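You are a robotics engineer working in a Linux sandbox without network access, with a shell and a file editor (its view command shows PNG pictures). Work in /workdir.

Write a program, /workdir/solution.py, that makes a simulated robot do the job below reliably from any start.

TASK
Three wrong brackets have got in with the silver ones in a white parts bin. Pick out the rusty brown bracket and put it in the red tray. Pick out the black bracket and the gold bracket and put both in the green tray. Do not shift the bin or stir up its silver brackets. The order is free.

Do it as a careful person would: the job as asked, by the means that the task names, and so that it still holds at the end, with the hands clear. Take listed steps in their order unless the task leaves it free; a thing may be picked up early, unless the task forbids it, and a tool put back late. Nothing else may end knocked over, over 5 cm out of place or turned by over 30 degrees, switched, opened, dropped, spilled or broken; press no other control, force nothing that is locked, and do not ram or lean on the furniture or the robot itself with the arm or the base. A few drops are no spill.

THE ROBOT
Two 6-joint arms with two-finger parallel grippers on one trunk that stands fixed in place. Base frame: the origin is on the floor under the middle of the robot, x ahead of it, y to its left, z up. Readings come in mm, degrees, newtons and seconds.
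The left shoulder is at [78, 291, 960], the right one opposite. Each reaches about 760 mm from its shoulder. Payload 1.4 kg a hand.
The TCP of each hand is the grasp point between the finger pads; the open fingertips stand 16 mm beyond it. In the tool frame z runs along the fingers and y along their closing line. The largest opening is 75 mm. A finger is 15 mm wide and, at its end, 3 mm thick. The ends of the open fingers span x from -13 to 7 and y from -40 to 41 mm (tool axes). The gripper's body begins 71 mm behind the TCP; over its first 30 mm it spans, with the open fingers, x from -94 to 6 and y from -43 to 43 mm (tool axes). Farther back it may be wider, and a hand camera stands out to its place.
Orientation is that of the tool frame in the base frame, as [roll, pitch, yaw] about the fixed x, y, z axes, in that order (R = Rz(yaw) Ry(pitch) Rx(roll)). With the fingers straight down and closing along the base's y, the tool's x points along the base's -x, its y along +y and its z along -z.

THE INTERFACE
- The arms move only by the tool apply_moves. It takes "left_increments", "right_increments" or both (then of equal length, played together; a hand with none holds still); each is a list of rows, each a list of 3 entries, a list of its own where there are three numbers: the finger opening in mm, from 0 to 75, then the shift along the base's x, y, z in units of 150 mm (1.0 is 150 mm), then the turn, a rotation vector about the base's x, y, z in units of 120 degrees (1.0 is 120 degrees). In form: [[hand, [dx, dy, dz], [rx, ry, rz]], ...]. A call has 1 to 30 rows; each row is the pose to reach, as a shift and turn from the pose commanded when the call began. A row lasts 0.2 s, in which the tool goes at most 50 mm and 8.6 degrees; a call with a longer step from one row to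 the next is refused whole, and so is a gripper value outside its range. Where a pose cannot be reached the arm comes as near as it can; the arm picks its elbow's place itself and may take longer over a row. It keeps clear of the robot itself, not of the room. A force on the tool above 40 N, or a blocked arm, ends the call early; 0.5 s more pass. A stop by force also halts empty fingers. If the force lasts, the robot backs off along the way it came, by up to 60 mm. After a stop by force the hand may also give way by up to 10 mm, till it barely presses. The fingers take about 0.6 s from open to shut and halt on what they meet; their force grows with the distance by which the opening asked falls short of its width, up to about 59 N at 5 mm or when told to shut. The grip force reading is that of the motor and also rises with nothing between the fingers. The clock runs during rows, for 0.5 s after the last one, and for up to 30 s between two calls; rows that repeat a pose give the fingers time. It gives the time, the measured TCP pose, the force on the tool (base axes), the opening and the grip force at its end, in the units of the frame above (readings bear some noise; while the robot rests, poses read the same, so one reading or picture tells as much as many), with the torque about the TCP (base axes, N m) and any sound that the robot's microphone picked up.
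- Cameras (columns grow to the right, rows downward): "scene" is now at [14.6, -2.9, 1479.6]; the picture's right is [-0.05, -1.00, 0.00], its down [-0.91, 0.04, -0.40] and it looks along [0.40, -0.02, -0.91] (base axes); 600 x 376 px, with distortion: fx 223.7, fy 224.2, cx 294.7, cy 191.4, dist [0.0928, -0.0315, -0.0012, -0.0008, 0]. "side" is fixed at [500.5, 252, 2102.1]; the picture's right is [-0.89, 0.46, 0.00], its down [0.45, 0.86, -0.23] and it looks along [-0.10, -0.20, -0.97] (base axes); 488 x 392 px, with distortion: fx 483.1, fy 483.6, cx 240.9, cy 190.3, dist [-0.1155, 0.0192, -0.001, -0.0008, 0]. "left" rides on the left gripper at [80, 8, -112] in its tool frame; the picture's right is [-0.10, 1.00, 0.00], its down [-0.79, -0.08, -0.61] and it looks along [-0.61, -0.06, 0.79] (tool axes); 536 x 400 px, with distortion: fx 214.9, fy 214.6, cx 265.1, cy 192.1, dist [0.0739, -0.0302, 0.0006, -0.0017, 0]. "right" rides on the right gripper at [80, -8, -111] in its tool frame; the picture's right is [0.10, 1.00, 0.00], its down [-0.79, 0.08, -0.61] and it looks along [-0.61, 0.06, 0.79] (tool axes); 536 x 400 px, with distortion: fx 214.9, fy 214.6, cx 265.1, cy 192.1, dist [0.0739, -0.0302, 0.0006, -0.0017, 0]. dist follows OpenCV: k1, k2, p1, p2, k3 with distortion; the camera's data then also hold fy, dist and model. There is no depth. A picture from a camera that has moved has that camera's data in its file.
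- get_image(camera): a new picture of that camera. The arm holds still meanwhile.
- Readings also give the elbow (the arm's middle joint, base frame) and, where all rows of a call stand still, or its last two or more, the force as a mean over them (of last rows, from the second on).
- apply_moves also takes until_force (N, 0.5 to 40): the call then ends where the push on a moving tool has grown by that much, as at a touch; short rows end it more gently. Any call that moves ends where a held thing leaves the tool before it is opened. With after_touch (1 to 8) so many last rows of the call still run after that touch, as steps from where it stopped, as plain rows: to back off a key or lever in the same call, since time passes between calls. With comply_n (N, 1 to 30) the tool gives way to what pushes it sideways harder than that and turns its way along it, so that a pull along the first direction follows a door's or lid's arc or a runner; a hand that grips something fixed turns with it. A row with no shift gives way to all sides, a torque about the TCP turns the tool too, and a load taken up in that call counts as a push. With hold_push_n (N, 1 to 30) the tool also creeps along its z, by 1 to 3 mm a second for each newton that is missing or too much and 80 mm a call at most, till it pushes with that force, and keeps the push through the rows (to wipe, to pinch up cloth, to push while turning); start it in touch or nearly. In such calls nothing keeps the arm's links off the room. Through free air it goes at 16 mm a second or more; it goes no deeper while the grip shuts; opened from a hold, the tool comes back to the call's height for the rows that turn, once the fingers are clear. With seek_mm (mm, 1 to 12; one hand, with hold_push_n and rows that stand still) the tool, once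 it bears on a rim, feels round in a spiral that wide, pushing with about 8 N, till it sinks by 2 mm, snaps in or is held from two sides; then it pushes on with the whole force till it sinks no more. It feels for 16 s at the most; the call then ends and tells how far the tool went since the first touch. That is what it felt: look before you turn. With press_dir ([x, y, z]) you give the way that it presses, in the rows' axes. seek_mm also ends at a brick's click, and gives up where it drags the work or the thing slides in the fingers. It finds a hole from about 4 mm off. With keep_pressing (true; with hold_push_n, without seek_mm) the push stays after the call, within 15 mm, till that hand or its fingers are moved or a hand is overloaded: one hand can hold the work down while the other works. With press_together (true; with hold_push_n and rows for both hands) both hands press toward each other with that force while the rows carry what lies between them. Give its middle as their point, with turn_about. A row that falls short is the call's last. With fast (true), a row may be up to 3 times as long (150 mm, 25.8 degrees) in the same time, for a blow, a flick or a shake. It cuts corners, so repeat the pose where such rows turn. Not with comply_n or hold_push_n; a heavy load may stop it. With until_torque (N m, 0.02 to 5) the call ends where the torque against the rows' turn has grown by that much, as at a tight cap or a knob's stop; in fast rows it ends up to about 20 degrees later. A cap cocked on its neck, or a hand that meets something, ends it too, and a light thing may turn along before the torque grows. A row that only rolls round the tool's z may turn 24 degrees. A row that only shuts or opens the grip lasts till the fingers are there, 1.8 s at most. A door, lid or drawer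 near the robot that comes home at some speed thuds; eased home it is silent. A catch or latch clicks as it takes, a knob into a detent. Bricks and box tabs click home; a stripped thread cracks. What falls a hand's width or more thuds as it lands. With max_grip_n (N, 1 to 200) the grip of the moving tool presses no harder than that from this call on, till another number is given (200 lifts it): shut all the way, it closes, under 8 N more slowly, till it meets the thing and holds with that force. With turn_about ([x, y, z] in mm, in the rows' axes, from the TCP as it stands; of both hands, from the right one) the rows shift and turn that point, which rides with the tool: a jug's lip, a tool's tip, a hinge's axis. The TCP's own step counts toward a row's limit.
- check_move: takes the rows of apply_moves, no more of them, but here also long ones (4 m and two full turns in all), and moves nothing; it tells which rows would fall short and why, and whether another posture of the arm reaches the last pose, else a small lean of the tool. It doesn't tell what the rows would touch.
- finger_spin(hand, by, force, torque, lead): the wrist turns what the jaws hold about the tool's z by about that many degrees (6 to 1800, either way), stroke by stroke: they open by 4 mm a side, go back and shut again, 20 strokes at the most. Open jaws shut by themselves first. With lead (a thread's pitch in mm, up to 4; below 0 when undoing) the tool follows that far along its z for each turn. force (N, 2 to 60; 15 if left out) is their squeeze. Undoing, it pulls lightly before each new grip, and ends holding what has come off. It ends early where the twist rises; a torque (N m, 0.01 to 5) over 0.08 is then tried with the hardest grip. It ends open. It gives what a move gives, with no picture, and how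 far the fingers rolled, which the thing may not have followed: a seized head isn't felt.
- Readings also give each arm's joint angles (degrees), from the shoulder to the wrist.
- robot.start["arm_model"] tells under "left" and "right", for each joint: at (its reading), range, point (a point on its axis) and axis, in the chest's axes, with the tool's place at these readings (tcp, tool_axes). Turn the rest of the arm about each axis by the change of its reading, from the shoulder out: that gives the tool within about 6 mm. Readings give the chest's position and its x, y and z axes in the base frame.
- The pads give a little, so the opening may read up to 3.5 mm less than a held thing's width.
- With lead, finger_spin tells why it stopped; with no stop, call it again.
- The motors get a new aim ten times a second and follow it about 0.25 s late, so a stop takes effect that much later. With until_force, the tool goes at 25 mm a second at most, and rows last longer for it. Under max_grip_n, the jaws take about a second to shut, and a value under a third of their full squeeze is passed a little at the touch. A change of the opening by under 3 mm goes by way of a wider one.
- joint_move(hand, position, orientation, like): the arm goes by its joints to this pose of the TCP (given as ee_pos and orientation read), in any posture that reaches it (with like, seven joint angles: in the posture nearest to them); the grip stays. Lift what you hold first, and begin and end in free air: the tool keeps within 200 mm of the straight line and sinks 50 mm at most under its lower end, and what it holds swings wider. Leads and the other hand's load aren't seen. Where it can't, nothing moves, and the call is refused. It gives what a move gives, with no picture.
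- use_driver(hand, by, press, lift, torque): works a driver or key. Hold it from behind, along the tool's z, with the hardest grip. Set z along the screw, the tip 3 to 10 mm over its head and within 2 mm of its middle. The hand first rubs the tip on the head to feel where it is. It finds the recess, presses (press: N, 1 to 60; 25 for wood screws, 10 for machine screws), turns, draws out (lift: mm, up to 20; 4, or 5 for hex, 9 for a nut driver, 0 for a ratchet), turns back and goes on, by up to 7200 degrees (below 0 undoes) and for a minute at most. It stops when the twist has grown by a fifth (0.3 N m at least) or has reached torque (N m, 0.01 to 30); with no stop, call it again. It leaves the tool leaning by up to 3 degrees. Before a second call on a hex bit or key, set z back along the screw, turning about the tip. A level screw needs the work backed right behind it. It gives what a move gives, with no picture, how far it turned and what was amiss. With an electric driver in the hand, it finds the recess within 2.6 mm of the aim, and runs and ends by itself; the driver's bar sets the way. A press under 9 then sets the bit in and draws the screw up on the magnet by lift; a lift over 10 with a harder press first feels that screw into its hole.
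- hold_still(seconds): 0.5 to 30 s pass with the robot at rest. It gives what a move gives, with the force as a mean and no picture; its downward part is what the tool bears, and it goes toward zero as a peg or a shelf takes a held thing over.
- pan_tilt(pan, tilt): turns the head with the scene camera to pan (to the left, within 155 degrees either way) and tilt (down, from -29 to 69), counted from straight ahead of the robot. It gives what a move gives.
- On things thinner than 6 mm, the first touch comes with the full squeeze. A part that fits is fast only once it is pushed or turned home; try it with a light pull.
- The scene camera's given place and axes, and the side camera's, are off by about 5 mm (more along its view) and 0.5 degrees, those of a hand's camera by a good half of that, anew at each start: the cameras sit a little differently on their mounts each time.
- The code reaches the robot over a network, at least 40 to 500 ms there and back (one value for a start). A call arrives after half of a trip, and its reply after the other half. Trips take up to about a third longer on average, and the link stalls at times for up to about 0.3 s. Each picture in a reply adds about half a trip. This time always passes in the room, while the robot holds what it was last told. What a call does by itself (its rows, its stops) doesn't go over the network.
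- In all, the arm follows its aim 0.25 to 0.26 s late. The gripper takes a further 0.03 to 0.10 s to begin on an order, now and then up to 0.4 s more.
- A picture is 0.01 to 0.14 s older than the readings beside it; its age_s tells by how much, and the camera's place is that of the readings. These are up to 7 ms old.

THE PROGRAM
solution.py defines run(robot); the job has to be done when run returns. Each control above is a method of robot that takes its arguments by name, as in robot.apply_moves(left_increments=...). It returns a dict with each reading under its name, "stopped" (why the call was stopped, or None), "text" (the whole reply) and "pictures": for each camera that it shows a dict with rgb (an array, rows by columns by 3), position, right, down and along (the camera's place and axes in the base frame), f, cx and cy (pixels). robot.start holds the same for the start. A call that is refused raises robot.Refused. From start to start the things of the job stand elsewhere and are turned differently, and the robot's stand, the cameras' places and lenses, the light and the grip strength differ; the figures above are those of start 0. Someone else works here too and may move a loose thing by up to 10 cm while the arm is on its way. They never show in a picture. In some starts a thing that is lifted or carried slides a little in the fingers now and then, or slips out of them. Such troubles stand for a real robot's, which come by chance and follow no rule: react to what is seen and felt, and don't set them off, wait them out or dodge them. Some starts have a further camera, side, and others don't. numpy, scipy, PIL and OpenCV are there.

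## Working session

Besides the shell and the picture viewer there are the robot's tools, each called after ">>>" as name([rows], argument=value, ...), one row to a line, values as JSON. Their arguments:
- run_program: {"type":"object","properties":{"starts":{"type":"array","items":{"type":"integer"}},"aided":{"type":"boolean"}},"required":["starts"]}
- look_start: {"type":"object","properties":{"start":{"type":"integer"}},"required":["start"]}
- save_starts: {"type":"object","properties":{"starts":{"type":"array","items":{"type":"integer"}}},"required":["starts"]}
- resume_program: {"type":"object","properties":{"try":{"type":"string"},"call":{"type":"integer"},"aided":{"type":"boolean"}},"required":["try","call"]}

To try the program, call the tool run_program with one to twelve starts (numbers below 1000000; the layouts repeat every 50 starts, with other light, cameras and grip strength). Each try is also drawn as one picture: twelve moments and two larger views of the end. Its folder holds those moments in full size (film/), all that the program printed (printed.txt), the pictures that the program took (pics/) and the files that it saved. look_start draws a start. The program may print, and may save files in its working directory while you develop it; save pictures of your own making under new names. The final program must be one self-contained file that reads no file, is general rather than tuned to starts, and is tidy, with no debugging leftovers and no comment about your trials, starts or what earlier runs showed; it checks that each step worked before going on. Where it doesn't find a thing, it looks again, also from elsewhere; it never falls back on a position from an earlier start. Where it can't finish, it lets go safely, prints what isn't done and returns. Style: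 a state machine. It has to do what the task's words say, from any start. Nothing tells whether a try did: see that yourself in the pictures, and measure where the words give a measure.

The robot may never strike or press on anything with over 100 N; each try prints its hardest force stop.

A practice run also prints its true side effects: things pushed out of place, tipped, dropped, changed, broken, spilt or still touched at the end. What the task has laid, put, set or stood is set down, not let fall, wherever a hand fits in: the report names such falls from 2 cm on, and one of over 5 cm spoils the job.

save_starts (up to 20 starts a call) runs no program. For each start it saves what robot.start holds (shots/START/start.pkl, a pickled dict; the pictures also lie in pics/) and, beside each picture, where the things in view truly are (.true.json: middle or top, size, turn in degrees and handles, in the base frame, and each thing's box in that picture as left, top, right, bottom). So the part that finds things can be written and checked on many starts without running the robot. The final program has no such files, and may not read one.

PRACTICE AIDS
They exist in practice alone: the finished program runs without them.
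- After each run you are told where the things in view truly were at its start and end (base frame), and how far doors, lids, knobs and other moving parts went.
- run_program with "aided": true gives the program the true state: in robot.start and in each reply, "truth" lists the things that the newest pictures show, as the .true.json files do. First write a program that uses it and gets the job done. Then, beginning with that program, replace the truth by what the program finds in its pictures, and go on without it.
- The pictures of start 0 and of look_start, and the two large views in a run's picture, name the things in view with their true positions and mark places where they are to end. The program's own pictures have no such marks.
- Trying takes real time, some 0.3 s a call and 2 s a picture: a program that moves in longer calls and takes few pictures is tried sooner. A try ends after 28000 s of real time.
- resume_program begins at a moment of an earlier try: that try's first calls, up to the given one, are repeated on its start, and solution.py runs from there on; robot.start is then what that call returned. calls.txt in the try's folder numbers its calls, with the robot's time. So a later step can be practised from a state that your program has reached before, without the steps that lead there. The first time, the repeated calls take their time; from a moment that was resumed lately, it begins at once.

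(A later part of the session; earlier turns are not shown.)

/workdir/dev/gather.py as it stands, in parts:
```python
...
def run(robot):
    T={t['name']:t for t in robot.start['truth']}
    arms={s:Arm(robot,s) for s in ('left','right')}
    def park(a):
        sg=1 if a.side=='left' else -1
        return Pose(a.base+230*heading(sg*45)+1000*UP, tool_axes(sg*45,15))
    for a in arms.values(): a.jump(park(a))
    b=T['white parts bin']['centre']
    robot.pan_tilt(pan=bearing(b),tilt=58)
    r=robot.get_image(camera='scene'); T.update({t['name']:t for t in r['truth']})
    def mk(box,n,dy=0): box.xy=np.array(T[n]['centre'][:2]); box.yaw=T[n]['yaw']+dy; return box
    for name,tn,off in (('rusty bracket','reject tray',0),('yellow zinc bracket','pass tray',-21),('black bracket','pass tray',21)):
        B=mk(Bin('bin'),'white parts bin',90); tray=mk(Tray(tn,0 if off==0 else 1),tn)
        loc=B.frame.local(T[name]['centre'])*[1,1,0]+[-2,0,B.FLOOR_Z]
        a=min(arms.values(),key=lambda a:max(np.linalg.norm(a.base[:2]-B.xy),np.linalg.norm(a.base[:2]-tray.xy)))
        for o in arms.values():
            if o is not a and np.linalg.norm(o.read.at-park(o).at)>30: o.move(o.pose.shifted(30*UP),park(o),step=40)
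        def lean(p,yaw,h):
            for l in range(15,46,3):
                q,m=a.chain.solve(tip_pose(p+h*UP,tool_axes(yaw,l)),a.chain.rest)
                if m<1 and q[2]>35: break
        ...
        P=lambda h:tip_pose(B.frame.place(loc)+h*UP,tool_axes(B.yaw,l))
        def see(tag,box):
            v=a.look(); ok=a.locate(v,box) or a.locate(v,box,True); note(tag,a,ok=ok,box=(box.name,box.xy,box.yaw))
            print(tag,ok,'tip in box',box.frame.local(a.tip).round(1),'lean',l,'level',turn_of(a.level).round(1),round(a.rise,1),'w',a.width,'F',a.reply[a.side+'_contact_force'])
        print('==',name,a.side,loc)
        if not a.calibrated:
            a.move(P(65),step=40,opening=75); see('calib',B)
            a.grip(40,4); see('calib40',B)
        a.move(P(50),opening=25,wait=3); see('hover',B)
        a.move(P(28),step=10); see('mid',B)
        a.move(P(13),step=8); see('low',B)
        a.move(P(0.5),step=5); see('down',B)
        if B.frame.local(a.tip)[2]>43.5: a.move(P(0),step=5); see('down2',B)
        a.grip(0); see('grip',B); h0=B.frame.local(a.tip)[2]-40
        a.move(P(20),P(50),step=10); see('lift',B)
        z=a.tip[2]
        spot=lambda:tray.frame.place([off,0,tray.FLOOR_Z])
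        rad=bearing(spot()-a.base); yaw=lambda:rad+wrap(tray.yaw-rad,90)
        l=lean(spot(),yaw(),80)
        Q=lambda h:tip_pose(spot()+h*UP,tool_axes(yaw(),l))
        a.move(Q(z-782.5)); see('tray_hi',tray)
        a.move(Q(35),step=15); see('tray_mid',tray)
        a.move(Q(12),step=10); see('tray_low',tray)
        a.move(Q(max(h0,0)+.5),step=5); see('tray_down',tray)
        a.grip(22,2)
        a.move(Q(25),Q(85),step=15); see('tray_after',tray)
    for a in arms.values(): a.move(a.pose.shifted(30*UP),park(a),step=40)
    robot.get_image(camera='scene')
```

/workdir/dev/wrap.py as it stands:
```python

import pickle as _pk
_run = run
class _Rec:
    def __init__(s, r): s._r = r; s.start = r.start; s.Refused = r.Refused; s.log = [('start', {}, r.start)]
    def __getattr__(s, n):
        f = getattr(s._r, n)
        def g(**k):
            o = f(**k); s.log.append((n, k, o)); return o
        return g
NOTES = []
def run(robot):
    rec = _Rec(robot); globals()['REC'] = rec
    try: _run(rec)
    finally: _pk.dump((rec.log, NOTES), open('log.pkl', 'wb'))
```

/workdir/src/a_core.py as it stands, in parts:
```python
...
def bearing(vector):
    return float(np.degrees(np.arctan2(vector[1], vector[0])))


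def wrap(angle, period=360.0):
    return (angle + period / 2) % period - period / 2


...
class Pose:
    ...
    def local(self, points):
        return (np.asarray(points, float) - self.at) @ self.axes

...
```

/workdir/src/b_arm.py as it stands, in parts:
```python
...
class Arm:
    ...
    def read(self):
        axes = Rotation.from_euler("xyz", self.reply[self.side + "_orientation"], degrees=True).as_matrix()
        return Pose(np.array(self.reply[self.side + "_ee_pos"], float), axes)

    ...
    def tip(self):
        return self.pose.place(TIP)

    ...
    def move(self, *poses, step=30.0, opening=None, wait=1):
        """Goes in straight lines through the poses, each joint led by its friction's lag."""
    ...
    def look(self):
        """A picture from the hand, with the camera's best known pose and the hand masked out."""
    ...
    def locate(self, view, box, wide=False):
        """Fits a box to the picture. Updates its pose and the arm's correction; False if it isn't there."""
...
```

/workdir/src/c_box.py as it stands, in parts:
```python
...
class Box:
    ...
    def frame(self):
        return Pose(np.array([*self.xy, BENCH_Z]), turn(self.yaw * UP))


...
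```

View /workdir/dev/m.png

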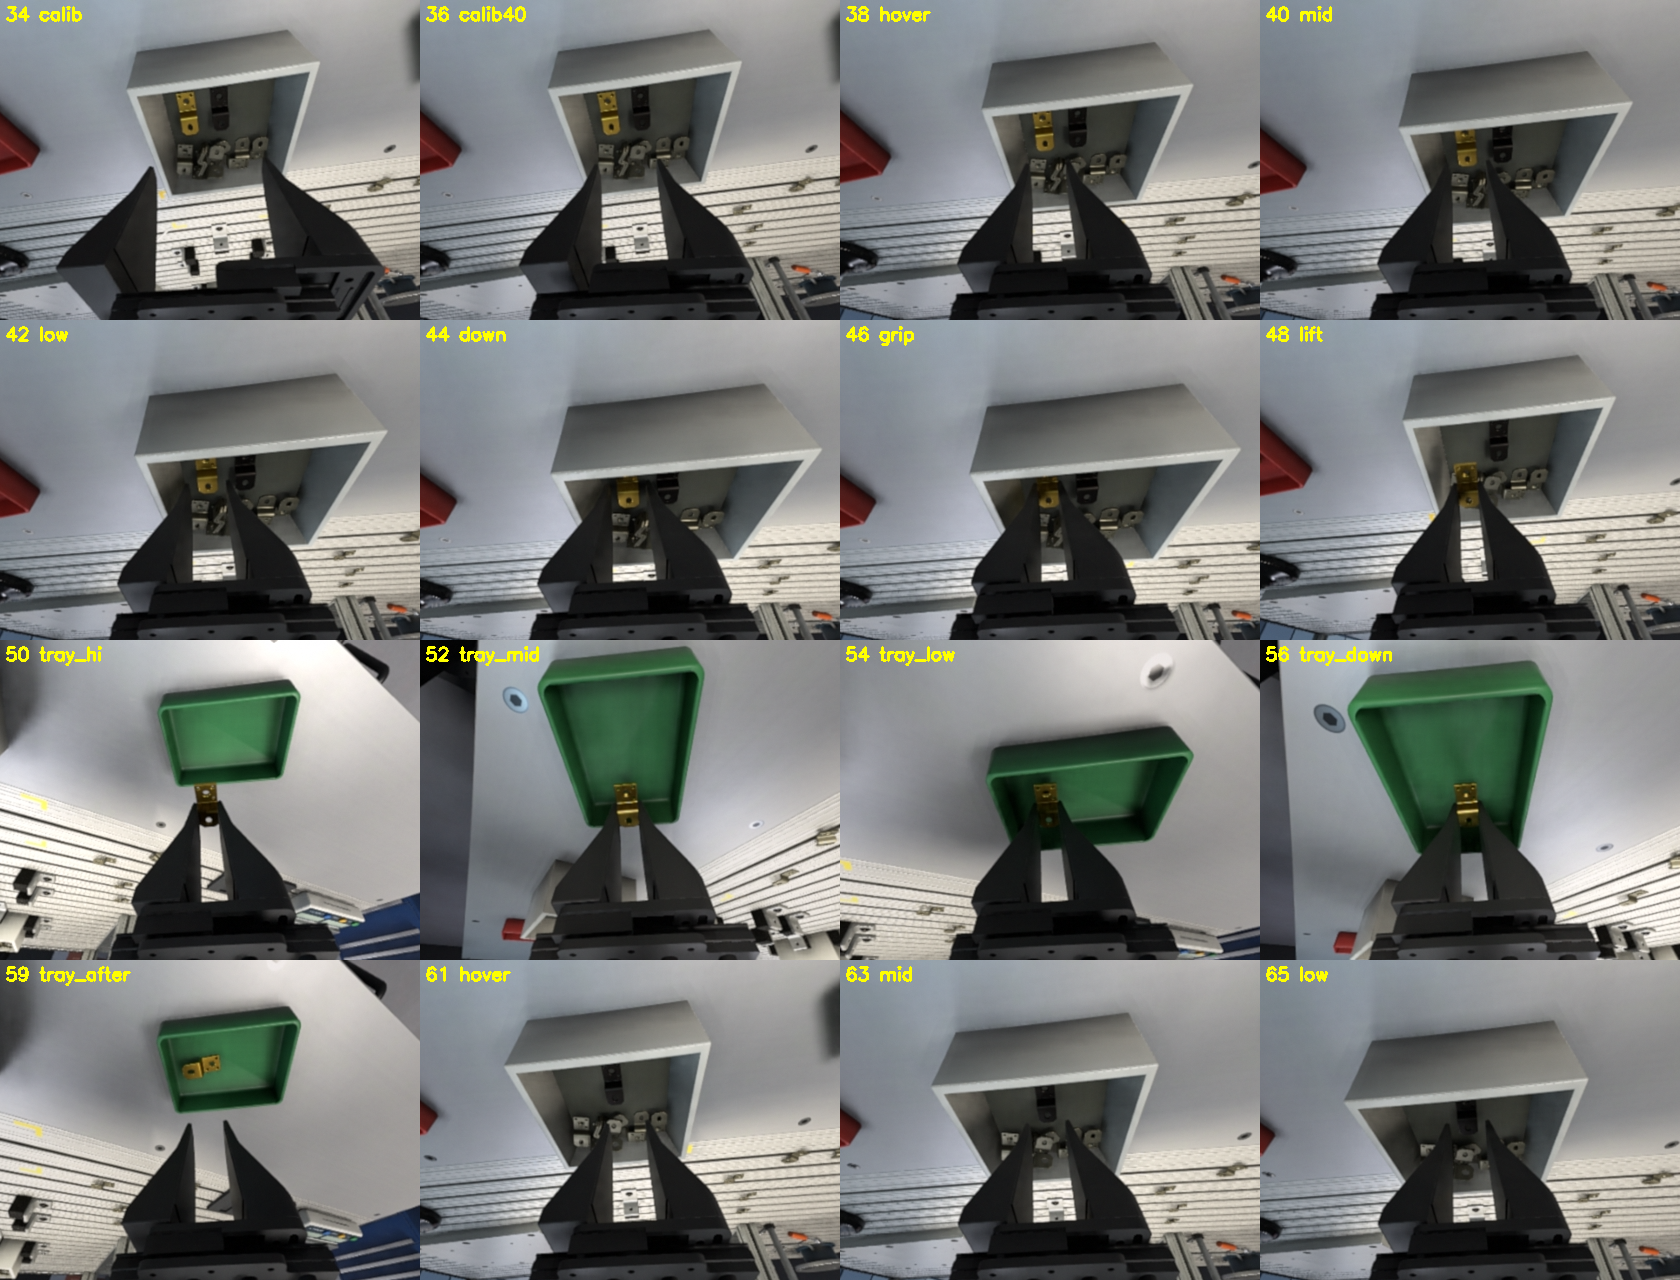

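```bash
cd /workdir; python - <<'E'
s=open('dev/gather.py').read()
s=s.replace("rad=bearing(spot()-a.base); yaw=lambda:rad+wrap(tray.yaw-rad,90)","rad=bearing(spot()-a.base); dy=rad+wrap(tray.yaw-rad,90)-tray.yaw; yaw=lambda:tray.yaw+dy")
s=s.replace("v=a.look(); ok=a.locate(v,box) or a.locate(v,box,True); note","""v=a.look(); upd(); ok=a.locate(v,box) or a.locate(v,box,True)
            if not ok:
                mk(box,'white parts bin' if box.name=='bin' else box.name, 90 if box.name=='bin' else 0); ok=a.locate(v,box,True); print('RELOC',ok)
            note""")
s=s.replace("    def mk(box","""    def upd():
        for t in REC.log[-1][2]['truth']:
            n=t['name']
            if n=='steel bracket': continue
            if n in T and 'bracket' not in n and np.linalg.norm(np.subtract(t['centre'],T[n]['centre']))>1.5: print('MOVED',n,T[n]['centre'],t['centre'],T[n]['yaw'],t['yaw'])
            T[n]=t
    def mk(box""")
s=s.replace("r=robot.get_image(camera='scene'); T.update({t['name']:t for t in r['truth']})","r=robot.get_image(camera='scene')")
s=s.replace("    for name,tn,off in","    upd()\n    for name,tn,off in")
s=s.replace("'F',a.reply[a.side+'_contact_force'])","'F',a.reply[a.side+'_contact_force'],T[name]['centre'],T[name]['yaw'],T[name]['tilt'])")
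s=s.replace("a.move(P(50),opening=25,wait=3); see('hover',B)","a.move(P(50),opening=25,wait=3); see('hover',B)\n        if np.linalg.norm(B.frame.local(a.tip)[:2]-loc[:2])>12: a.move(P(50)); see('hover',B)")
s=s.replace("a.move(Q(z-782.5)); see('tray_hi',tray)","a.move(Q(z-782.5)); see('tray_hi',tray)\n        if np.linalg.norm(a.tip[:2]-spot()[:2])>18: a.move(Q(z-782.5)); see('tray_hi',tray)")
open('dev/gather.py','w').write(s)
E
cat src/a_core.py src/b_arm.py src/c_box.py dev/gather.py dev/wrap.py | grep -v "print('  locate" > solution.py; cat dev/gather.py | head -30
```

```text
def note(tag, a, **k): NOTES.append(dict(tag=tag, i=len(REC.log)-1, side=a.side, pose=(a.pose.at, a.pose.axes), mount=(a.mount.at,a.mount.axes), width=a.width, **k))
def run(robot):
    T={t['name']:t for t in robot.start['truth']}
    arms={s:Arm(robot,s) for s in ('left','right')}
    def park(a):
        sg=1 if a.side=='left' else -1
        return Pose(a.base+230*heading(sg*45)+1000*UP, tool_axes(sg*45,15))
    for a in arms.values(): a.jump(park(a))
    b=T['white parts bin']['centre']
    robot.pan_tilt(pan=bearing(b),tilt=58)
    r=robot.get_image(camera='scene')
    def upd():
        for t in REC.log[-1][2]['truth']:
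            n=t['name']
            if n=='steel bracket': continue
            if n in T and 'bracket' not in n and np.linalg.norm(np.subtract(t['centre'],T[n]['centre']))>1.5: print('MOVED',n,T[n]['centre'],t['centre'],T[n]['yaw'],t['yaw'])
            T[n]=t
    def mk(box,n,dy=0): box.xy=np.array(T[n]['centre'][:2]); box.yaw=T[n]['yaw']+dy; return box
    upd()
    for name,tn,off in (('rusty bracket','reject tray',0),('yellow zinc bracket','pass tray',-21),('black bracket','pass tray',21)):
        B=mk(Bin('bin'),'white parts bin',90); tray=mk(Tray(tn,0 if off==0 else 1),tn)
        loc=B.frame.local(T[name]['centre'])*[1,1,0]+[-2,0,B.FLOOR_Z]
        a=min(arms.values(),key=lambda a:max(np.linalg.norm(a.base[:2]-B.xy),np.linalg.norm(a.base[:2]-tray.xy)))
        for o in arms.values():
            if o is not a and np.linalg.norm(o.read.at-park(o).at)>30: o.move(o.pose.shifted(30*UP),park(o),step=40)
        def lean(p,yaw,h):
            for l in range(15,46,3):
                q,m=a.chain.solve(tip_pose(p+h*UP,tool_axes(yaw,l)),a.chain.rest)
                if m<1 and q[2]>35: break
```

>>> run_program(starts=[1,2,3,5,8,10,15,27,28,39], aided=true)

```text
start 1: the program ran to its end; ended at 101 s after 87 calls; force stops 0; side effects: none; picture: runs/008_start1/film.png
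truly, at the start (base frame, mm): black bracket middle [426.0, 70.0, 824.0], turned 0.0 degrees; pass tray middle [466.0, 313.0, 794.0], turned -46.0 degrees; yellow zinc bracket middle [426.0, 43.0, 824.0], turned 0.0 degrees; rusty bracket middle [426.0, 97.0, 824.0], turned 0.0 degrees; reject tray middle [511.0, -165.0, 794.0], turned 83.0 degrees; steel bracket middle [474.0, 107.0, 824.0], turned -179.0 degrees; steel bracket middle [478.0, 91.0, 824.0], turned 177.0 degrees; white parts bin middle [450.0, 70.0, 813.0], turned -90.0 degrees; steel bracket middle [467.0, 62.0, 824.0], turned 117.0 degrees; steel bracket middle [475.0, 62.0, 827.0], turned 165.0 degrees; steel bracket middle [472.0, 51.0, 829.0], turned 153.0 degrees; steel bracket middle [485.0, 76.0, 826.0], turned -93.0 degrees; steel bracket middle [473.0, 48.0, 829.0], turned 153.0 degrees; steel bracket middle [492.0, 53.0, 831.0], turned 85.0 degrees; steel bracket middle [474.0, 31.0, 826.0], turned -13.0 degrees; steel bracket middle [621.0, 324.0, 784.0], turned -26.0 degrees
truly, at the end (base frame, mm): black bracket middle [481.0, 303.0, 788.0], turned 44.0 degrees; pass tray middle [464.0, 317.0, 794.0], turned -46.0 degrees; yellow zinc bracket middle [461.0, 340.0, 788.0], turned 44.0 degrees; rusty bracket middle [512.0, -166.0, 788.0], turned -7.0 degrees; reject tray middle [511.0, -166.0, 794.0], turned 83.0 degrees
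truly, parts that move: lamp button slides from 0 (shut) to 2 (open) mm: -0 at the start, -0 to -0 on the way, -0 at the end
] 0.0 0
lift True tip in box [-26.1 -27.3  88.3] lean 15 level [ 4.   4.7 -0. ] -9.2 w 13.6 F [1.0, -0.1, -2.2] [425.0, 43.0, 871.0] 0.0 0
tray_hi True tip in box [-19.  -11.   98.6] lean 15 level [-0.   5.7 -0. ] 0.7 w 13.6 F [-4.6, -0.2, -1.4] [450.0, 326.0, 877.0] 43.0 5
tray_mid True tip in box [-24.7  -1.9  35.3] lean 15 level [ 0.   5.2 -0. ] -1.3 w 13.6 F [0.3, 0.1, 1.7] [456.0, 338.0, 815.0] 44.0 1
tray_low True tip in box [-20.8   0.4  14.5] lean 15 level [-0.1  5.2 -0. ] -1.6 w 13.6 F [-4.3, -0.7, 0.5] [461.0, 337.0, 795.0] 43.0 1
tray_down True tip in box [-20.3   0.3   7.8] lean 15 level [-0.4  5.   0. ] -1.6 w 13.6 F [-1.7, -0.4, 2.9] [462.0, 337.0, 789.0] 44.0 1
MOVED pass tray [466.0, 313.0, 794.0] [464.0, 316.0, 794.0] -46.0 -46.0
tray_after True tip in box [-17.2   4.3  89. ] lean 15 level [-0.7  4.9 -0. ] -1.1 w 21.6 F [1.2, 0.6, -1.5] [461.0, 339.0, 788.0] 44.0 0
== black bracket left [-26.   0.  40.]
hover True tip in box [-25.1  19.3  85.9] lean 15 level [ 3.4  4.9 -0. ] -6.3 w 24.6 F [-4.0, 3.2, -0.2] [426.0, 70.0, 824.0] 0.0 0
hover True tip in box [-25.1  -1.2  88.7] lean 15 level [3.7 4.8 0. ] -8.0 w 24.6 F [-0.5, 0.4, -0.5] [426.0, 70.0, 824.0] 0.0 0
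mid True tip in box [-26.2  -0.2  69.1] lean 15 level [3.6 4.7 0. ] -7.2 w 24.6 F [-0.1, -0.1, 0.6] [426.0, 70.0, 824.0] 0.0 0
low True tip in box [-26.4  -0.2  52.7] lean 15 level [3.4 4.8 0. ] -7.2 w 24.6 F [-0.3, 0.7, 1.4] [426.0, 70.0, 824.0] 0.0 0
down True tip in box [-25.4   1.   42. ] lean 15 level [ 3.4  4.7 -0. ] -7.0 w 24.6 F [-4.3, 1.7, 2.1] [426.0, 70.0, 824.0] 0.0 0
grip True tip in box [-25.    0.4  42. ] lean 15 level [3.5 4.8 0. ] -7.4 w 13.2 F [-0.9, 0.5, 2.5] [426.0, 70.0, 825.0] 0.0 0
lift True tip in box [-25.6  -0.2  88.3] lean 15 level [ 3.5  4.9 -0. ] -8.5 w 13.2 F [0.1, -0.4, -2.8] [425.0, 70.0, 871.0] 0.0 1
tray_hi True tip in box [19.9 -2.4 93.6] lean 15 level [0.  5.1 0. ] -3.1 w 13.2 F [-3.8, 0.4, -1.8] [476.0, 300.0, 875.0] 43.0 4
tray_mid True tip in box [18.9  1.1 37.3] lean 15 level [ 0.8  5.5 -0. ] -3.3 w 13.2 F [0.5, 0.6, 1.3] [478.0, 304.0, 820.0] 44.0 2
tray_low True tip in box [20.5 -1.3 13.8] lean 15 level [ 0.3  5.  -0. ] -3.0 w 13.2 F [-1.2, 0.4, 1.3] [478.0, 301.0, 796.0] 44.0 2
tray_down True tip in box [22.   1.6  7.1] lean 15 level [-0.1  4.6 -0. ] -2.6 w 13.2 F [-1.9, 1.2, 1.1] [482.0, 302.0, 789.0] 44.0 2
tray_after True tip in box [22.4  2.2 86.5] lean 15 level [-0.2  4.8  0. ] -3.6 w 22.0 F [1.4, 0.3, -2.4] [481.0, 303.0, 788.0] 44.0 0

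start 2: the program ran to its end; ended at 134 s after 87 calls; force stops 0; side effects: none; picture: runs/008_start2/film.png
truly, at the start (base frame, mm): black bracket middle [476.0, -30.0, 824.0], turned 0.0 degrees; pass tray middle [529.0, 153.0, 794.0], turned 12.0 degrees; yellow zinc bracket middle [476.0, -57.0, 824.0], turned 0.0 degrees; rusty bracket middle [476.0, -3.0, 824.0], turned 0.0 degrees; reject tray middle [491.0, -188.0, 794.0], turned 51.0 degrees; steel bracket middle [524.0, -69.0, 826.0], turned -13.0 degrees; steel bracket middle [523.0, -52.0, 829.0], turned 153.0 degrees; steel bracket middle [522.0, -49.0, 829.0], turned 153.0 degrees; steel bracket middle [517.0, -38.0, 824.0], turned 117.0 degrees; white parts bin middle [500.0, -30.0, 813.0], turned -90.0 degrees; steel bracket middle [525.0, -38.0, 827.0], turned 165.0 degrees; steel bracket middle [542.0, -47.0, 831.0], turned 85.0 degrees; steel bracket middle [535.0, -24.0, 826.0], turned -93.0 degrees; steel bracket middle [528.0, -9.0, 824.0], turned 177.0 degrees; steel bracket middle [524.0, 7.0, 824.0], turned -179.0 degrees
truly, at the end (base frame, mm): black bracket middle [555.0, 159.0, 789.0], turned 12.0 degrees; pass tray middle [529.0, 154.0, 794.0], turned 12.0 degrees; yellow zinc bracket middle [509.0, 155.0, 788.0], turned 12.0 degrees; rusty bracket middle [492.0, -185.0, 788.0], turned 52.0 degrees; reject tray middle [491.0, -188.0, 794.0], turned 51.0 degrees
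 [-1.8, 1.9, 1.6] [476.0, -56.0, 824.0] 0.0 0
lift True tip in box [-26.1 -28.6  99.5] lean 27 level [ 3.7  4.9 -0. ] -14.3 w 13.5 F [-4.7, 5.1, -2.0] [475.0, -58.0, 881.0] 0.0 1
tray_hi True tip in box [-32.6  10.2 110.5] lean 15 level [1.9 1.8 0. ] -3.8 w 13.5 F [-4.1, 1.1, -1.0] [506.0, 160.0, 890.0] 13.0 14
tray_mid True tip in box [-12.1   3.3  40. ] lean 15 level [1.7 3.1 0. ] -2.4 w 13.5 F [-5.9, 1.8, 0.1] [522.0, 155.0, 819.0] 11.0 16
RELOC False
tray_low False tip in box [-17.3  -8.5  13.2] lean 15 level [1.7 3.1 0. ] -2.4 w 13.5 F [6.0, -2.2, -1.7] [513.0, 152.0, 791.0] 12.0 16
RELOC False
tray_down False tip in box [-18.2  -4.7  10.4] lean 15 level [1.7 3.1 0. ] -2.4 w 13.5 F [5.0, -3.2, -0.3] [510.0, 154.0, 789.0] 13.0 15
tray_after True tip in box [-29.6   6.2  86.3] lean 15 level [2.5 3.3 0. ] -3.7 w 22.2 F [-1.6, 1.4, -1.7] [509.0, 156.0, 788.0] 13.0 0
== black bracket left [-26.   0.  40.]
hover True tip in box [-23.3  20.6  86. ] lean 21 level [3.1 5.3 0. ] -10.7 w 25.2 F [0.9, -0.2, 0.9] [476.0, -30.0, 824.0] 0.0 0
hover True tip in box [-22.5   0.6  91.3] lean 21 level [ 3.4  5.2 -0. ] -12.3 w 25.2 F [6.0, -3.9, 2.3] [476.0, -30.0, 824.0] 0.0 0
mid True tip in box [-26.3   0.4  65.1] lean 21 level [ 3.3  5.2 -0. ] -11.4 w 25.2 F [-1.6, 0.6, 0.7] [476.0, -30.0, 824.0] 0.0 0
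low True tip in box [-26.    0.9  51.4] lean 21 level [ 3.3  5.1 -0. ] -12.0 w 25.2 F [2.7, -1.3, 1.2] [476.0, -30.0, 824.0] 0.0 0
down True tip in box [-26.   -0.2  42.2] lean 21 level [ 3.3  5.1 -0. ] -11.2 w 25.3 F [0.0, 0.4, 3.3] [476.0, -30.0, 824.0] 0.0 0
grip True tip in box [-25.9   0.   42.2] lean 21 level [ 3.4  5.2 -0. ] -11.2 w 13.8 F [0.1, 0.7, 2.0] [476.0, -30.0, 825.0] 0.0 0
lift True tip in box [-25.2  -0.   90.9] lean 21 level [ 3.5  5.2 -0. ] -12.3 w 13.8 F [-2.0, 2.7, -2.2] [477.0, -30.0, 873.0] 0.0 0
tray_hi True tip in box [18.9  8.8 98.6] lean 15 level [ 0.9  4.9 -0. ] -5.1 w 13.8 F [-8.2, 1.9, -1.4] [548.0, 168.0, 879.0] 13.0 8
tray_mid True tip in box [21.7  5.2 36.8] lean 15 level [0.3 4.8 0. ] -4.5 w 13.8 F [-1.2, 1.7, 1.3] [551.0, 165.0, 817.0] 12.0 7
tray_low True tip in box [21.9  0.8 16.2] lean 15 level [0.4 4.9 0. ] -4.6 w 13.8 F [-1.3, 0.2, 1.0] [552.0, 161.0, 796.0] 12.0 7
tray_down True tip in box [23.  -0.3  8.3] lean 15 level [ 0.4  4.9 -0. ] -4.5 w 13.8 F [0.6, -0.1, 2.8] [553.0, 160.0, 789.0] 12.0 7
tray_after True tip in box [20.   1.1 89.4] lean 15 level [0.8 5.1 0. ] -5.7 w 22.6 F [-2.0, 0.4, -2.0] [555.0, 159.0, 789.0] 12.0 24

start 3: the program ran to its end; ended at 118 s after 85 calls; force stops 0; side effects: none; picture: runs/008_start3/film.png
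truly, at the start (base frame, mm): black bracket middle [426.0, 70.0, 824.0], turned 0.0 degrees; pass tray middle [439.0, 355.0, 794.0], turned 162.0 degrees; yellow zinc bracket middle [426.0, 43.0, 824.0], turned 0.0 degrees; rusty bracket middle [426.0, 97.0, 824.0], turned 0.0 degrees; reject tray middle [390.0, -174.0, 794.0], turned 156.0 degrees; steel bracket middle [474.0, 107.0, 824.0], turned -179.0 degrees; steel bracket middle [474.0, 31.0, 826.0], turned -13.0 degrees; steel bracket middle [477.0, 32.0, 824.0], turned -11.0 degrees; steel bracket middle [473.0, 48.0, 829.0], turned 153.0 degrees; steel bracket middle [472.0, 51.0, 829.0], turned 153.0 degrees; steel bracket middle [478.0, 91.0, 824.0], turned 177.0 degrees; steel bracket middle [467.0, 62.0, 824.0], turned 117.0 degrees; white parts bin middle [450.0, 70.0, 813.0], turned -90.0 degrees; steel bracket middle [475.0, 62.0, 827.0], turned 165.0 degrees; steel bracket middle [485.0, 76.0, 826.0], turned -93.0 degrees; steel bracket middle [492.0, 53.0, 831.0], turned 85.0 degrees
truly, at the end (base frame, mm): black bracket middle [422.0, 362.0, 788.0], turned -17.0 degrees; pass tray middle [440.0, 357.0, 794.0], turned 162.0 degrees; yellow zinc bracket middle [461.0, 350.0, 788.0], turned -17.0 degrees; rusty bracket middle [390.0, -173.0, 788.0], turned -24.0 degrees; reject tray middle [390.0, -174.0, 794.0], turned 156.0 degrees
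0] 0.0 0
grip True tip in box [-25.5 -25.7  41.9] lean 15 level [ 2.5  2.1 -0. ] -1.9 w 13.7 F [-1.8, 2.1, 1.3] [426.0, 44.0, 824.0] 0.0 0
lift True tip in box [-27.1 -26.1  88.4] lean 15 level [2.4 2.2 0. ] -2.3 w 13.7 F [0.0, -0.4, -2.7] [424.0, 44.0, 871.0] 0.0 1
tray_hi True tip in box [-23.8   4.1  90.1] lean 15 level [0.1 2.  0. ] -0.1 w 13.8 F [-3.5, -0.7, -0.6] [460.0, 345.0, 869.0] -20.0 3
tray_mid True tip in box [-18.2  -1.6  38.4] lean 15 level [ 0.   1.2 -0. ] 1.0 w 13.8 F [0.3, 0.8, 1.7] [458.0, 351.0, 817.0] -17.0 0
tray_low True tip in box [-18.8   1.   11.9] lean 15 level [-0.1  1.5 -0. ] 0.7 w 13.8 F [-3.5, 0.3, 0.1] [458.0, 348.0, 791.0] -17.0 1
tray_down True tip in box [-21.1   0.    9.5] lean 15 level [-0.1  1.7  0. ] 1.0 w 13.8 F [-1.9, -0.1, 3.3] [460.0, 348.0, 788.0] -17.0 1
tray_after True tip in box [-22.4   0.1  87.4] lean 15 level [-0.1  1.9  0. ] -0.2 w 22.3 F [1.0, 0.2, -2.9] [460.0, 348.0, 788.0] -17.0 0
== black bracket left [-26.   0.  40.]
hover True tip in box [-27.6   8.5  88.2] lean 15 level [2.3 2.3 0. ] -0.7 w 25.3 F [-4.2, 3.4, -0.1] [426.0, 70.0, 824.0] 0.0 0
mid True tip in box [-25.9  -0.3  67.2] lean 15 level [2.3 2.1 0. ] -1.1 w 25.3 F [-3.1, 2.1, 2.6] [426.0, 70.0, 824.0] 0.0 0
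low True tip in box [-26.   -0.3  53.1] lean 15 level [ 2.1  2.2 -0. ] -1.3 w 25.3 F [0.3, -1.1, 1.1] [426.0, 70.0, 824.0] 0.0 0
down True tip in box [-25.6  -0.5  42.2] lean 15 level [ 2.1  2.1 -0. ] -1.2 w 25.2 F [-4.9, 4.0, 2.6] [426.0, 70.0, 824.0] 0.0 0
grip True tip in box [-25.8   1.1  42.1] lean 15 level [2.2 2.1 0. ] -1.1 w 13.5 F [-2.5, 1.0, 2.3] [426.0, 71.0, 825.0] 0.0 0
lift True tip in box [-25.6   0.4  89. ] lean 15 level [2.4 2.3 0. ] -1.9 w 13.5 F [0.6, -0.6, -2.4] [426.0, 70.0, 871.0] 0.0 1
tray_hi True tip in box [22.5  3.1 90.6] lean 15 level [-1.2  0.3  0. ] 0.1 w 13.5 F [-3.0, -1.2, -0.6] [421.0, 357.0, 871.0] -20.0 3
tray_mid True tip in box [19.  -1.2 37.5] lean 15 level [-1.2  1.1  0. ] 0.5 w 13.5 F [0.7, 2.2, 2.0] [424.0, 361.0, 818.0] -17.0 2
tray_low True tip in box [20.   0.3 13.8] lean 15 level [-1.2  1.4  0. ] 0.6 w 13.5 F [-1.0, 0.0, 2.0] [422.0, 360.0, 794.0] -17.0 1
tray_down True tip in box [20.6  0.6  8. ] lean 15 level [-1.   1.5 -0. ] 0.8 w 13.5 F [-0.7, -0.7, 5.4] [421.0, 360.0, 788.0] -17.0 1
MOVED pass tray [439.0, 355.0, 794.0] [440.0, 357.0, 794.0] 162.0 162.0
tray_after True tip in box [23.   3.  87.7] lean 15 level [-1.3  0.6  0. ] -0.2 w 21.6 F [0.1, 0.1, -0.8] [422.0, 362.0, 788.0] -17.0 0

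start 5: the program ran to its end; ended at 121 s after 87 calls; force stops 0; side effects: none; picture: runs/008_start5/film.png
truly, at the start (base frame, mm): black bracket middle [526.0, 20.0, 824.0], turned 0.0 degrees; pass tray middle [642.0, 174.0, 794.0], turned -35.0 degrees; yellow zinc bracket middle [526.0, -7.0, 824.0], turned 0.0 degrees; rusty bracket middle [526.0, 47.0, 824.0], turned 0.0 degrees; reject tray middle [448.0, -213.0, 794.0], turned -150.0 degrees; steel bracket middle [574.0, 57.0, 824.0], turned -179.0 degrees; white parts bin middle [550.0, 20.0, 813.0], turned -90.0 degrees; steel bracket middle [578.0, 41.0, 824.0], turned 177.0 degrees; steel bracket middle [567.0, 12.0, 824.0], turned 117.0 degrees; steel bracket middle [575.0, 12.0, 827.0], turned 165.0 degrees; steel bracket middle [585.0, 26.0, 826.0], turned -93.0 degrees; steel bracket middle [573.0, -2.0, 829.0], turned 153.0 degrees; steel bracket middle [574.0, -19.0, 826.0], turned -13.0 degrees; steel bracket middle [592.0, 3.0, 831.0], turned 85.0 degrees
truly, at the end (base frame, mm): black bracket middle [665.0, 158.0, 789.0], turned -36.0 degrees; pass tray middle [643.0, 173.0, 794.0], turned -35.0 degrees; yellow zinc bracket middle [633.0, 181.0, 789.0], turned -35.0 degrees; rusty bracket middle [452.0, -211.0, 789.0], turned 31.0 degrees; reject tray middle [448.0, -213.0, 794.0], turned -150.0 degrees
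truly, parts that move: lamp button slides from 0 (shut) to 2 (open) mm: -0 at the start, -0 to -0 on the way, -0 at the end; right cupboard left door turns from 0 (shut) to 100 (open) degrees: 0 at the start, 0 to 0 on the way, 0 at the end
 ] -0.4 w 25.0 F [-0.8, 0.8, 1.0] [526.0, -7.0, 824.0] 0.0 0
grip True tip in box [-26.8 -26.7  42.1] lean 27 level [ 2.1 -0.8  0. ] -0.3 w 13.1 F [-5.5, 4.6, 0.3] [526.0, -7.0, 825.0] 1.0 0
lift True tip in box [-24.4 -28.1  91.8] lean 27 level [ 2.5 -0.2  0. ] -0.5 w 13.1 F [-6.7, 4.5, -1.2] [527.0, -8.0, 874.0] 1.0 0
tray_hi True tip in box [-24.3   1.7  96.1] lean 30 level [ 0.2 -1.9  0. ] 2.9 w 13.1 F [-16.7, 1.2, -2.3] [627.0, 186.0, 877.0] -36.0 4
tray_mid True tip in box [-24.2   2.6  40. ] lean 30 level [ 1.5 -0.7 -0. ] 4.3 w 13.1 F [1.2, 0.2, 1.1] [629.0, 187.0, 819.0] -34.0 1
tray_low True tip in box [-22.4  -0.3  10.5] lean 30 level [ 1.5 -0.7 -0. ] 2.8 w 13.1 F [6.8, -0.8, -0.1] [629.0, 184.0, 790.0] -35.0 2
tray_down True tip in box [-20.4   0.2   9.2] lean 30 level [ 1.4 -0.9  0. ] 3.2 w 13.1 F [-8.1, 1.2, 0.9] [631.0, 183.0, 789.0] -35.0 3
tray_after True tip in box [-19.9   1.3  87.6] lean 30 level [ 0.5 -1.9 -0. ] 3.1 w 22.5 F [-9.3, 0.9, -1.9] [633.0, 182.0, 789.0] -35.0 24
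== black bracket left [-26.   0.  40.]
hover True tip in box [-26.9   2.3  86.9] lean 24 level [ 2.1 -0.1  0. ] 0.0 w 24.7 F [-0.6, 0.9, -0.1] [526.0, 20.0, 824.0] 0.0 0
mid True tip in box [-25.2   1.   63.9] lean 24 level [ 2.1 -0.2  0. ] -0.8 w 24.7 F [8.3, -4.5, 1.6] [526.0, 20.0, 824.0] 0.0 0
low True tip in box [-24.3  -0.3  55.2] lean 24 level [ 2.2 -0.2  0. ] -0.8 w 24.7 F [-2.2, 2.6, 0.9] [526.0, 20.0, 824.0] 0.0 0
down True tip in box [-25.3   0.   42. ] lean 24 level [ 2.1 -0.5 -0. ] -0.3 w 24.7 F [6.2, -3.5, 4.7] [526.0, 20.0, 824.0] 0.0 0
grip True tip in box [-25.6   0.8  42. ] lean 24 level [ 2.2 -0.4 -0. ] -0.0 w 13.7 F [0.0, -0.2, 2.3] [526.0, 21.0, 825.0] 0.0 0
lift True tip in box [-25.4  -0.3  92.4] lean 24 level [ 2.1 -0.2  0. ] 0.3 w 13.7 F [-5.1, 4.1, -0.9] [526.0, 20.0, 875.0] 0.0 0
tray_hi True tip in box [20.2  1.  96.8] lean 39 level [ 2.  -0.9 -0. ] 1.6 w 13.7 F [-8.3, 0.5, -1.2] [658.0, 164.0, 878.0] -36.0 15
tray_mid True tip in box [16.4  1.5 41.1] lean 39 level [ 1.1 -1.4 -0. ] 1.8 w 13.7 F [0.0, -0.4, 1.9] [658.0, 165.0, 822.0] -35.0 15
tray_low True tip in box [19.   1.3 18.8] lean 39 level [ 2.  -0.9 -0. ] 2.1 w 13.7 F [-4.0, 1.6, 0.8] [661.0, 163.0, 800.0] -35.0 14
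tray_down True tip in box [20.8  0.  11.7] lean 39 level [ 2.  -1.1  0. ] 2.3 w 13.7 F [-8.3, 0.9, 2.3] [663.0, 160.0, 793.0] -35.0 15
tray_after True tip in box [26.4  0.4 88.9] lean 39 level [ 1.9 -0.9 -0. ] 1.8 w 22.6 F [-4.4, 0.6, -0.5] [665.0, 158.0, 789.0] -36.0 24

start 8: the program ran to its end; ended at 109 s after 87 calls; force stops 0; side effects: none; picture: runs/008_start8/film.png
truly, at the start (base frame, mm): black bracket middle [526.0, 20.0, 824.0], turned 0.0 degrees; pass tray middle [471.0, 257.0, 794.0], turned 136.0 degrees; yellow zinc bracket middle [526.0, -7.0, 824.0], turned 0.0 degrees; rusty bracket middle [526.0, 47.0, 824.0], turned 0.0 degrees; reject tray middle [474.0, -217.0, 794.0], turned -113.0 degrees; steel bracket middle [574.0, 57.0, 824.0], turned -179.0 degrees; white parts bin middle [550.0, 20.0, 813.0], turned -90.0 degrees; steel bracket middle [574.0, -19.0, 826.0], turned -13.0 degrees; steel bracket middle [573.0, -2.0, 829.0], turned 153.0 degrees; steel bracket middle [567.0, 12.0, 824.0], turned 117.0 degrees; steel bracket middle [578.0, 41.0, 824.0], turned 177.0 degrees; steel bracket middle [575.0, 12.0, 827.0], turned 165.0 degrees; steel bracket middle [585.0, 26.0, 826.0], turned -93.0 degrees; steel bracket middle [592.0, 3.0, 831.0], turned 85.0 degrees
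truly, at the end (base frame, mm): black bracket middle [458.0, 269.0, 788.0], turned -44.0 degrees; pass tray middle [471.0, 256.0, 794.0], turned 136.0 degrees; yellow zinc bracket middle [487.0, 242.0, 789.0], turned -44.0 degrees; rusty bracket middle [476.0, -217.0, 789.0], turned -23.0 degrees; reject tray middle [474.0, -217.0, 794.0], turned -113.0 degrees
truly, parts that move: right cupboard left door turns from 0 (shut) to 100 (open) degrees: 0 at the start, 0 to 0 on the way, 0 at the end
 [ 3.2 -0.4 -0. ] -2.1 w 24.7 F [1.1, -0.2, 1.1] [526.0, -7.0, 824.0] 0.0 0
grip True tip in box [-24.8 -27.8  42.4] lean 27 level [ 3.2 -0.5 -0. ] -1.7 w 13.3 F [3.6, -2.2, 2.7] [526.0, -8.0, 824.0] 0.0 0
lift True tip in box [-24.7 -29.4  92.6] lean 27 level [ 3.5 -0.1  0. ] -2.0 w 13.3 F [-6.1, 4.9, -1.9] [525.0, -9.0, 875.0] 0.0 0
tray_hi True tip in box [-19.4   3.3  96.1] lean 15 level [3.6 0.8 0. ] 0.8 w 13.3 F [10.2, -1.1, 0.4] [482.0, 243.0, 877.0] -44.0 13
tray_mid True tip in box [-19.3  -1.   39.4] lean 15 level [ 3.1  0.2 -0. ] 2.0 w 13.3 F [-0.3, -0.3, 1.7] [486.0, 244.0, 820.0] -44.0 12
tray_low True tip in box [-19.7  -3.4  14.8] lean 15 level [ 3.2 -0.   0. ] 2.1 w 13.3 F [-1.0, 0.8, 1.4] [488.0, 246.0, 795.0] -44.0 13
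tray_down True tip in box [-20.6  -0.4   8. ] lean 15 level [3.  0.1 0. ] 2.1 w 13.3 F [-0.3, 0.4, 4.0] [486.0, 243.0, 789.0] -44.0 13
tray_after True tip in box [-21.1   1.2  87.4] lean 15 level [3.  0.6 0. ] 1.4 w 22.3 F [5.0, 0.3, -3.0] [487.0, 242.0, 789.0] -44.0 24
== black bracket left [-26.   0.  40.]
hover True tip in box [-24.4   1.6  90. ] lean 24 level [ 3.4  0.  -0. ] -1.1 w 25.5 F [-6.2, 4.7, -2.2] [526.0, 20.0, 824.0] 0.0 0
mid True tip in box [-25.7  -1.7  68.3] lean 24 level [ 3.3 -0.1  0. ] -1.4 w 25.5 F [0.4, -0.4, 0.9] [526.0, 20.0, 824.0] 0.0 0
low True tip in box [-25.7  -0.3  53.8] lean 24 level [ 3.2 -0.2  0. ] -1.3 w 25.5 F [0.3, 0.2, 2.6] [526.0, 20.0, 824.0] 0.0 0
down True tip in box [-26.2  -0.   41.9] lean 24 level [ 3.1 -0.2 -0. ] -1.4 w 25.5 F [-2.4, 1.2, 1.0] [526.0, 20.0, 824.0] 0.0 0
grip True tip in box [-26.    0.1  41.8] lean 24 level [ 3.2 -0.2 -0. ] -1.5 w 13.3 F [-0.5, 0.7, 1.1] [526.0, 20.0, 825.0] 0.0 0
lift True tip in box [-26.1  -0.1  91.6] lean 24 level [ 3.4  0.1 -0. ] -1.8 w 13.3 F [-2.5, 1.9, -0.5] [526.0, 20.0, 874.0] 0.0 0
tray_hi True tip in box [25.5  2.7 93.8] lean 15 level [ 1.7 -0.6 -0. ] 1.2 w 13.3 F [4.4, 0.1, -0.4] [455.0, 269.0, 874.0] -44.0 10
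tray_mid True tip in box [20.7 -2.3 37.8] lean 15 level [ 2.2 -0.2  0. ] 2.0 w 13.3 F [0.8, 0.9, 1.3] [460.0, 270.0, 818.0] -44.0 11
tray_low True tip in box [21.  -0.2 14.8] lean 15 level [2.4 0.2 0. ] 2.1 w 13.3 F [-2.1, 1.2, 1.9] [458.0, 269.0, 795.0] -44.0 11
tray_down True tip in box [20.8 -0.3  8.1] lean 15 level [2.4 0.2 0. ] 2.2 w 13.3 F [1.1, 0.8, 4.8] [458.0, 269.0, 788.0] -44.0 10
tray_after True tip in box [22.7  0.6 87.2] lean 15 level [ 1.8 -0.1  0. ] 1.8 w 21.5 F [0.2, -0.9, -1.3] [458.0, 269.0, 788.0] -44.0 0

start 10: the program ran to its end; ended at 104 s after 87 calls; force stops 0; side effects: near bin was pushed out of place; picture: runs/008_start10/film.png
truly, at the start (base frame, mm): black bracket middle [526.0, 20.0, 824.0], turned 0.0 degrees; pass tray middle [536.0, 272.0, 794.0], turned 178.0 degrees; yellow zinc bracket middle [526.0, -7.0, 824.0], turned 0.0 degrees; rusty bracket middle [526.0, 47.0, 824.0], turned 0.0 degrees; reject tray middle [466.0, -232.0, 794.0], turned 113.0 degrees; white parts bin middle [550.0, 20.0, 813.0], turned -90.0 degrees; steel bracket middle [574.0, -19.0, 826.0], turned -13.0 degrees; steel bracket middle [572.0, 1.0, 829.0], turned 153.0 degrees; steel bracket middle [573.0, -2.0, 829.0], turned 153.0 degrees; steel bracket middle [567.0, 12.0, 824.0], turned 117.0 degrees; steel bracket middle [575.0, 12.0, 827.0], turned 165.0 degrees; steel bracket middle [574.0, 57.0, 824.0], turned -179.0 degrees; steel bracket middle [592.0, 3.0, 831.0], turned 85.0 degrees; steel bracket middle [578.0, 41.0, 824.0], turned 177.0 degrees; steel bracket middle [585.0, 26.0, 826.0], turned -93.0 degrees
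truly, at the end (base frame, mm): black bracket middle [516.0, 272.0, 788.0], turned 5.0 degrees; pass tray middle [536.0, 270.0, 794.0], turned 179.0 degrees; yellow zinc bracket middle [560.0, 269.0, 788.0], turned -1.0 degrees; rusty bracket middle [469.0, -232.0, 789.0], turned 23.0 degrees; reject tray middle [466.0, -232.0, 794.0], turned 113.0 degrees
truly, parts that move: lamp button slides from 0 (shut) to 2 (open) mm: -0 at the start, -0 to -0 on the way, -0 at the end
, 824.0] 0.0 0
lift True tip in box [-25.6 -27.5  86.9] lean 27 level [-4.  -0.5  0. ] 3.7 w 13.3 F [7.1, -5.5, 0.3] [524.0, -7.0, 868.0] 0.0 0
MOVED white parts bin [550.0, 20.0, 813.0] [541.0, 102.0, 813.0] -90.0 -113.0
tray_hi True tip in box [-22.1   0.9  89.6] lean 15 level [-3.3 -1.8 -0. ] 4.5 w 13.3 F [-0.2, -0.4, 0.6] [559.0, 270.0, 870.0] 4.0 11
tray_mid True tip in box [-18.1   0.6  36.8] lean 15 level [-3. -2. -0.] 4.6 w 13.3 F [-6.7, 0.1, 0.5] [557.0, 271.0, 817.0] -1.0 13
tray_low True tip in box [-22.8   1.4  15.5] lean 15 level [-3.  -2.3 -0. ] 4.8 w 13.3 F [-1.2, 0.3, 1.5] [560.0, 270.0, 796.0] -2.0 13
tray_down True tip in box [-23.6   0.    8.4] lean 15 level [-3.1 -2.3  0. ] 4.9 w 13.3 F [0.2, -0.8, 2.6] [561.0, 271.0, 789.0] -1.0 13
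tray_after True tip in box [-11.    0.7  85.5] lean 15 level [-3.  -4.6  0. ] 7.3 w 22.2 F [-4.1, 0.3, -1.2] [559.0, 272.0, 788.0] -1.0 0
== black bracket left [-26.15841806   0.60896371  40.        ]
hover True tip in box [-30.2  -4.   86.6] lean 15 level [-2.4 -0.1 -0. ] 1.4 w 25.2 F [0.6, -0.3, 1.3] [519.0, 112.0, 824.0] -23.0 0
mid True tip in box [-29.4   0.8  61.4] lean 15 level [-2.7  0.1 -0. ] 1.9 w 25.2 F [-6.9, 2.7, -3.1] [519.0, 112.0, 824.0] -23.0 0
low True tip in box [-26.9   1.4  52.9] lean 15 level [-2.7  0.3 -0. ] 0.9 w 25.2 F [9.7, -3.3, 0.9] [519.0, 112.0, 824.0] -23.0 0
down True tip in box [-25.6   0.7  42.2] lean 15 level [-2.8  0.2  0. ] 1.7 w 25.1 F [0.8, 1.1, 1.9] [519.0, 112.0, 824.0] -23.0 0
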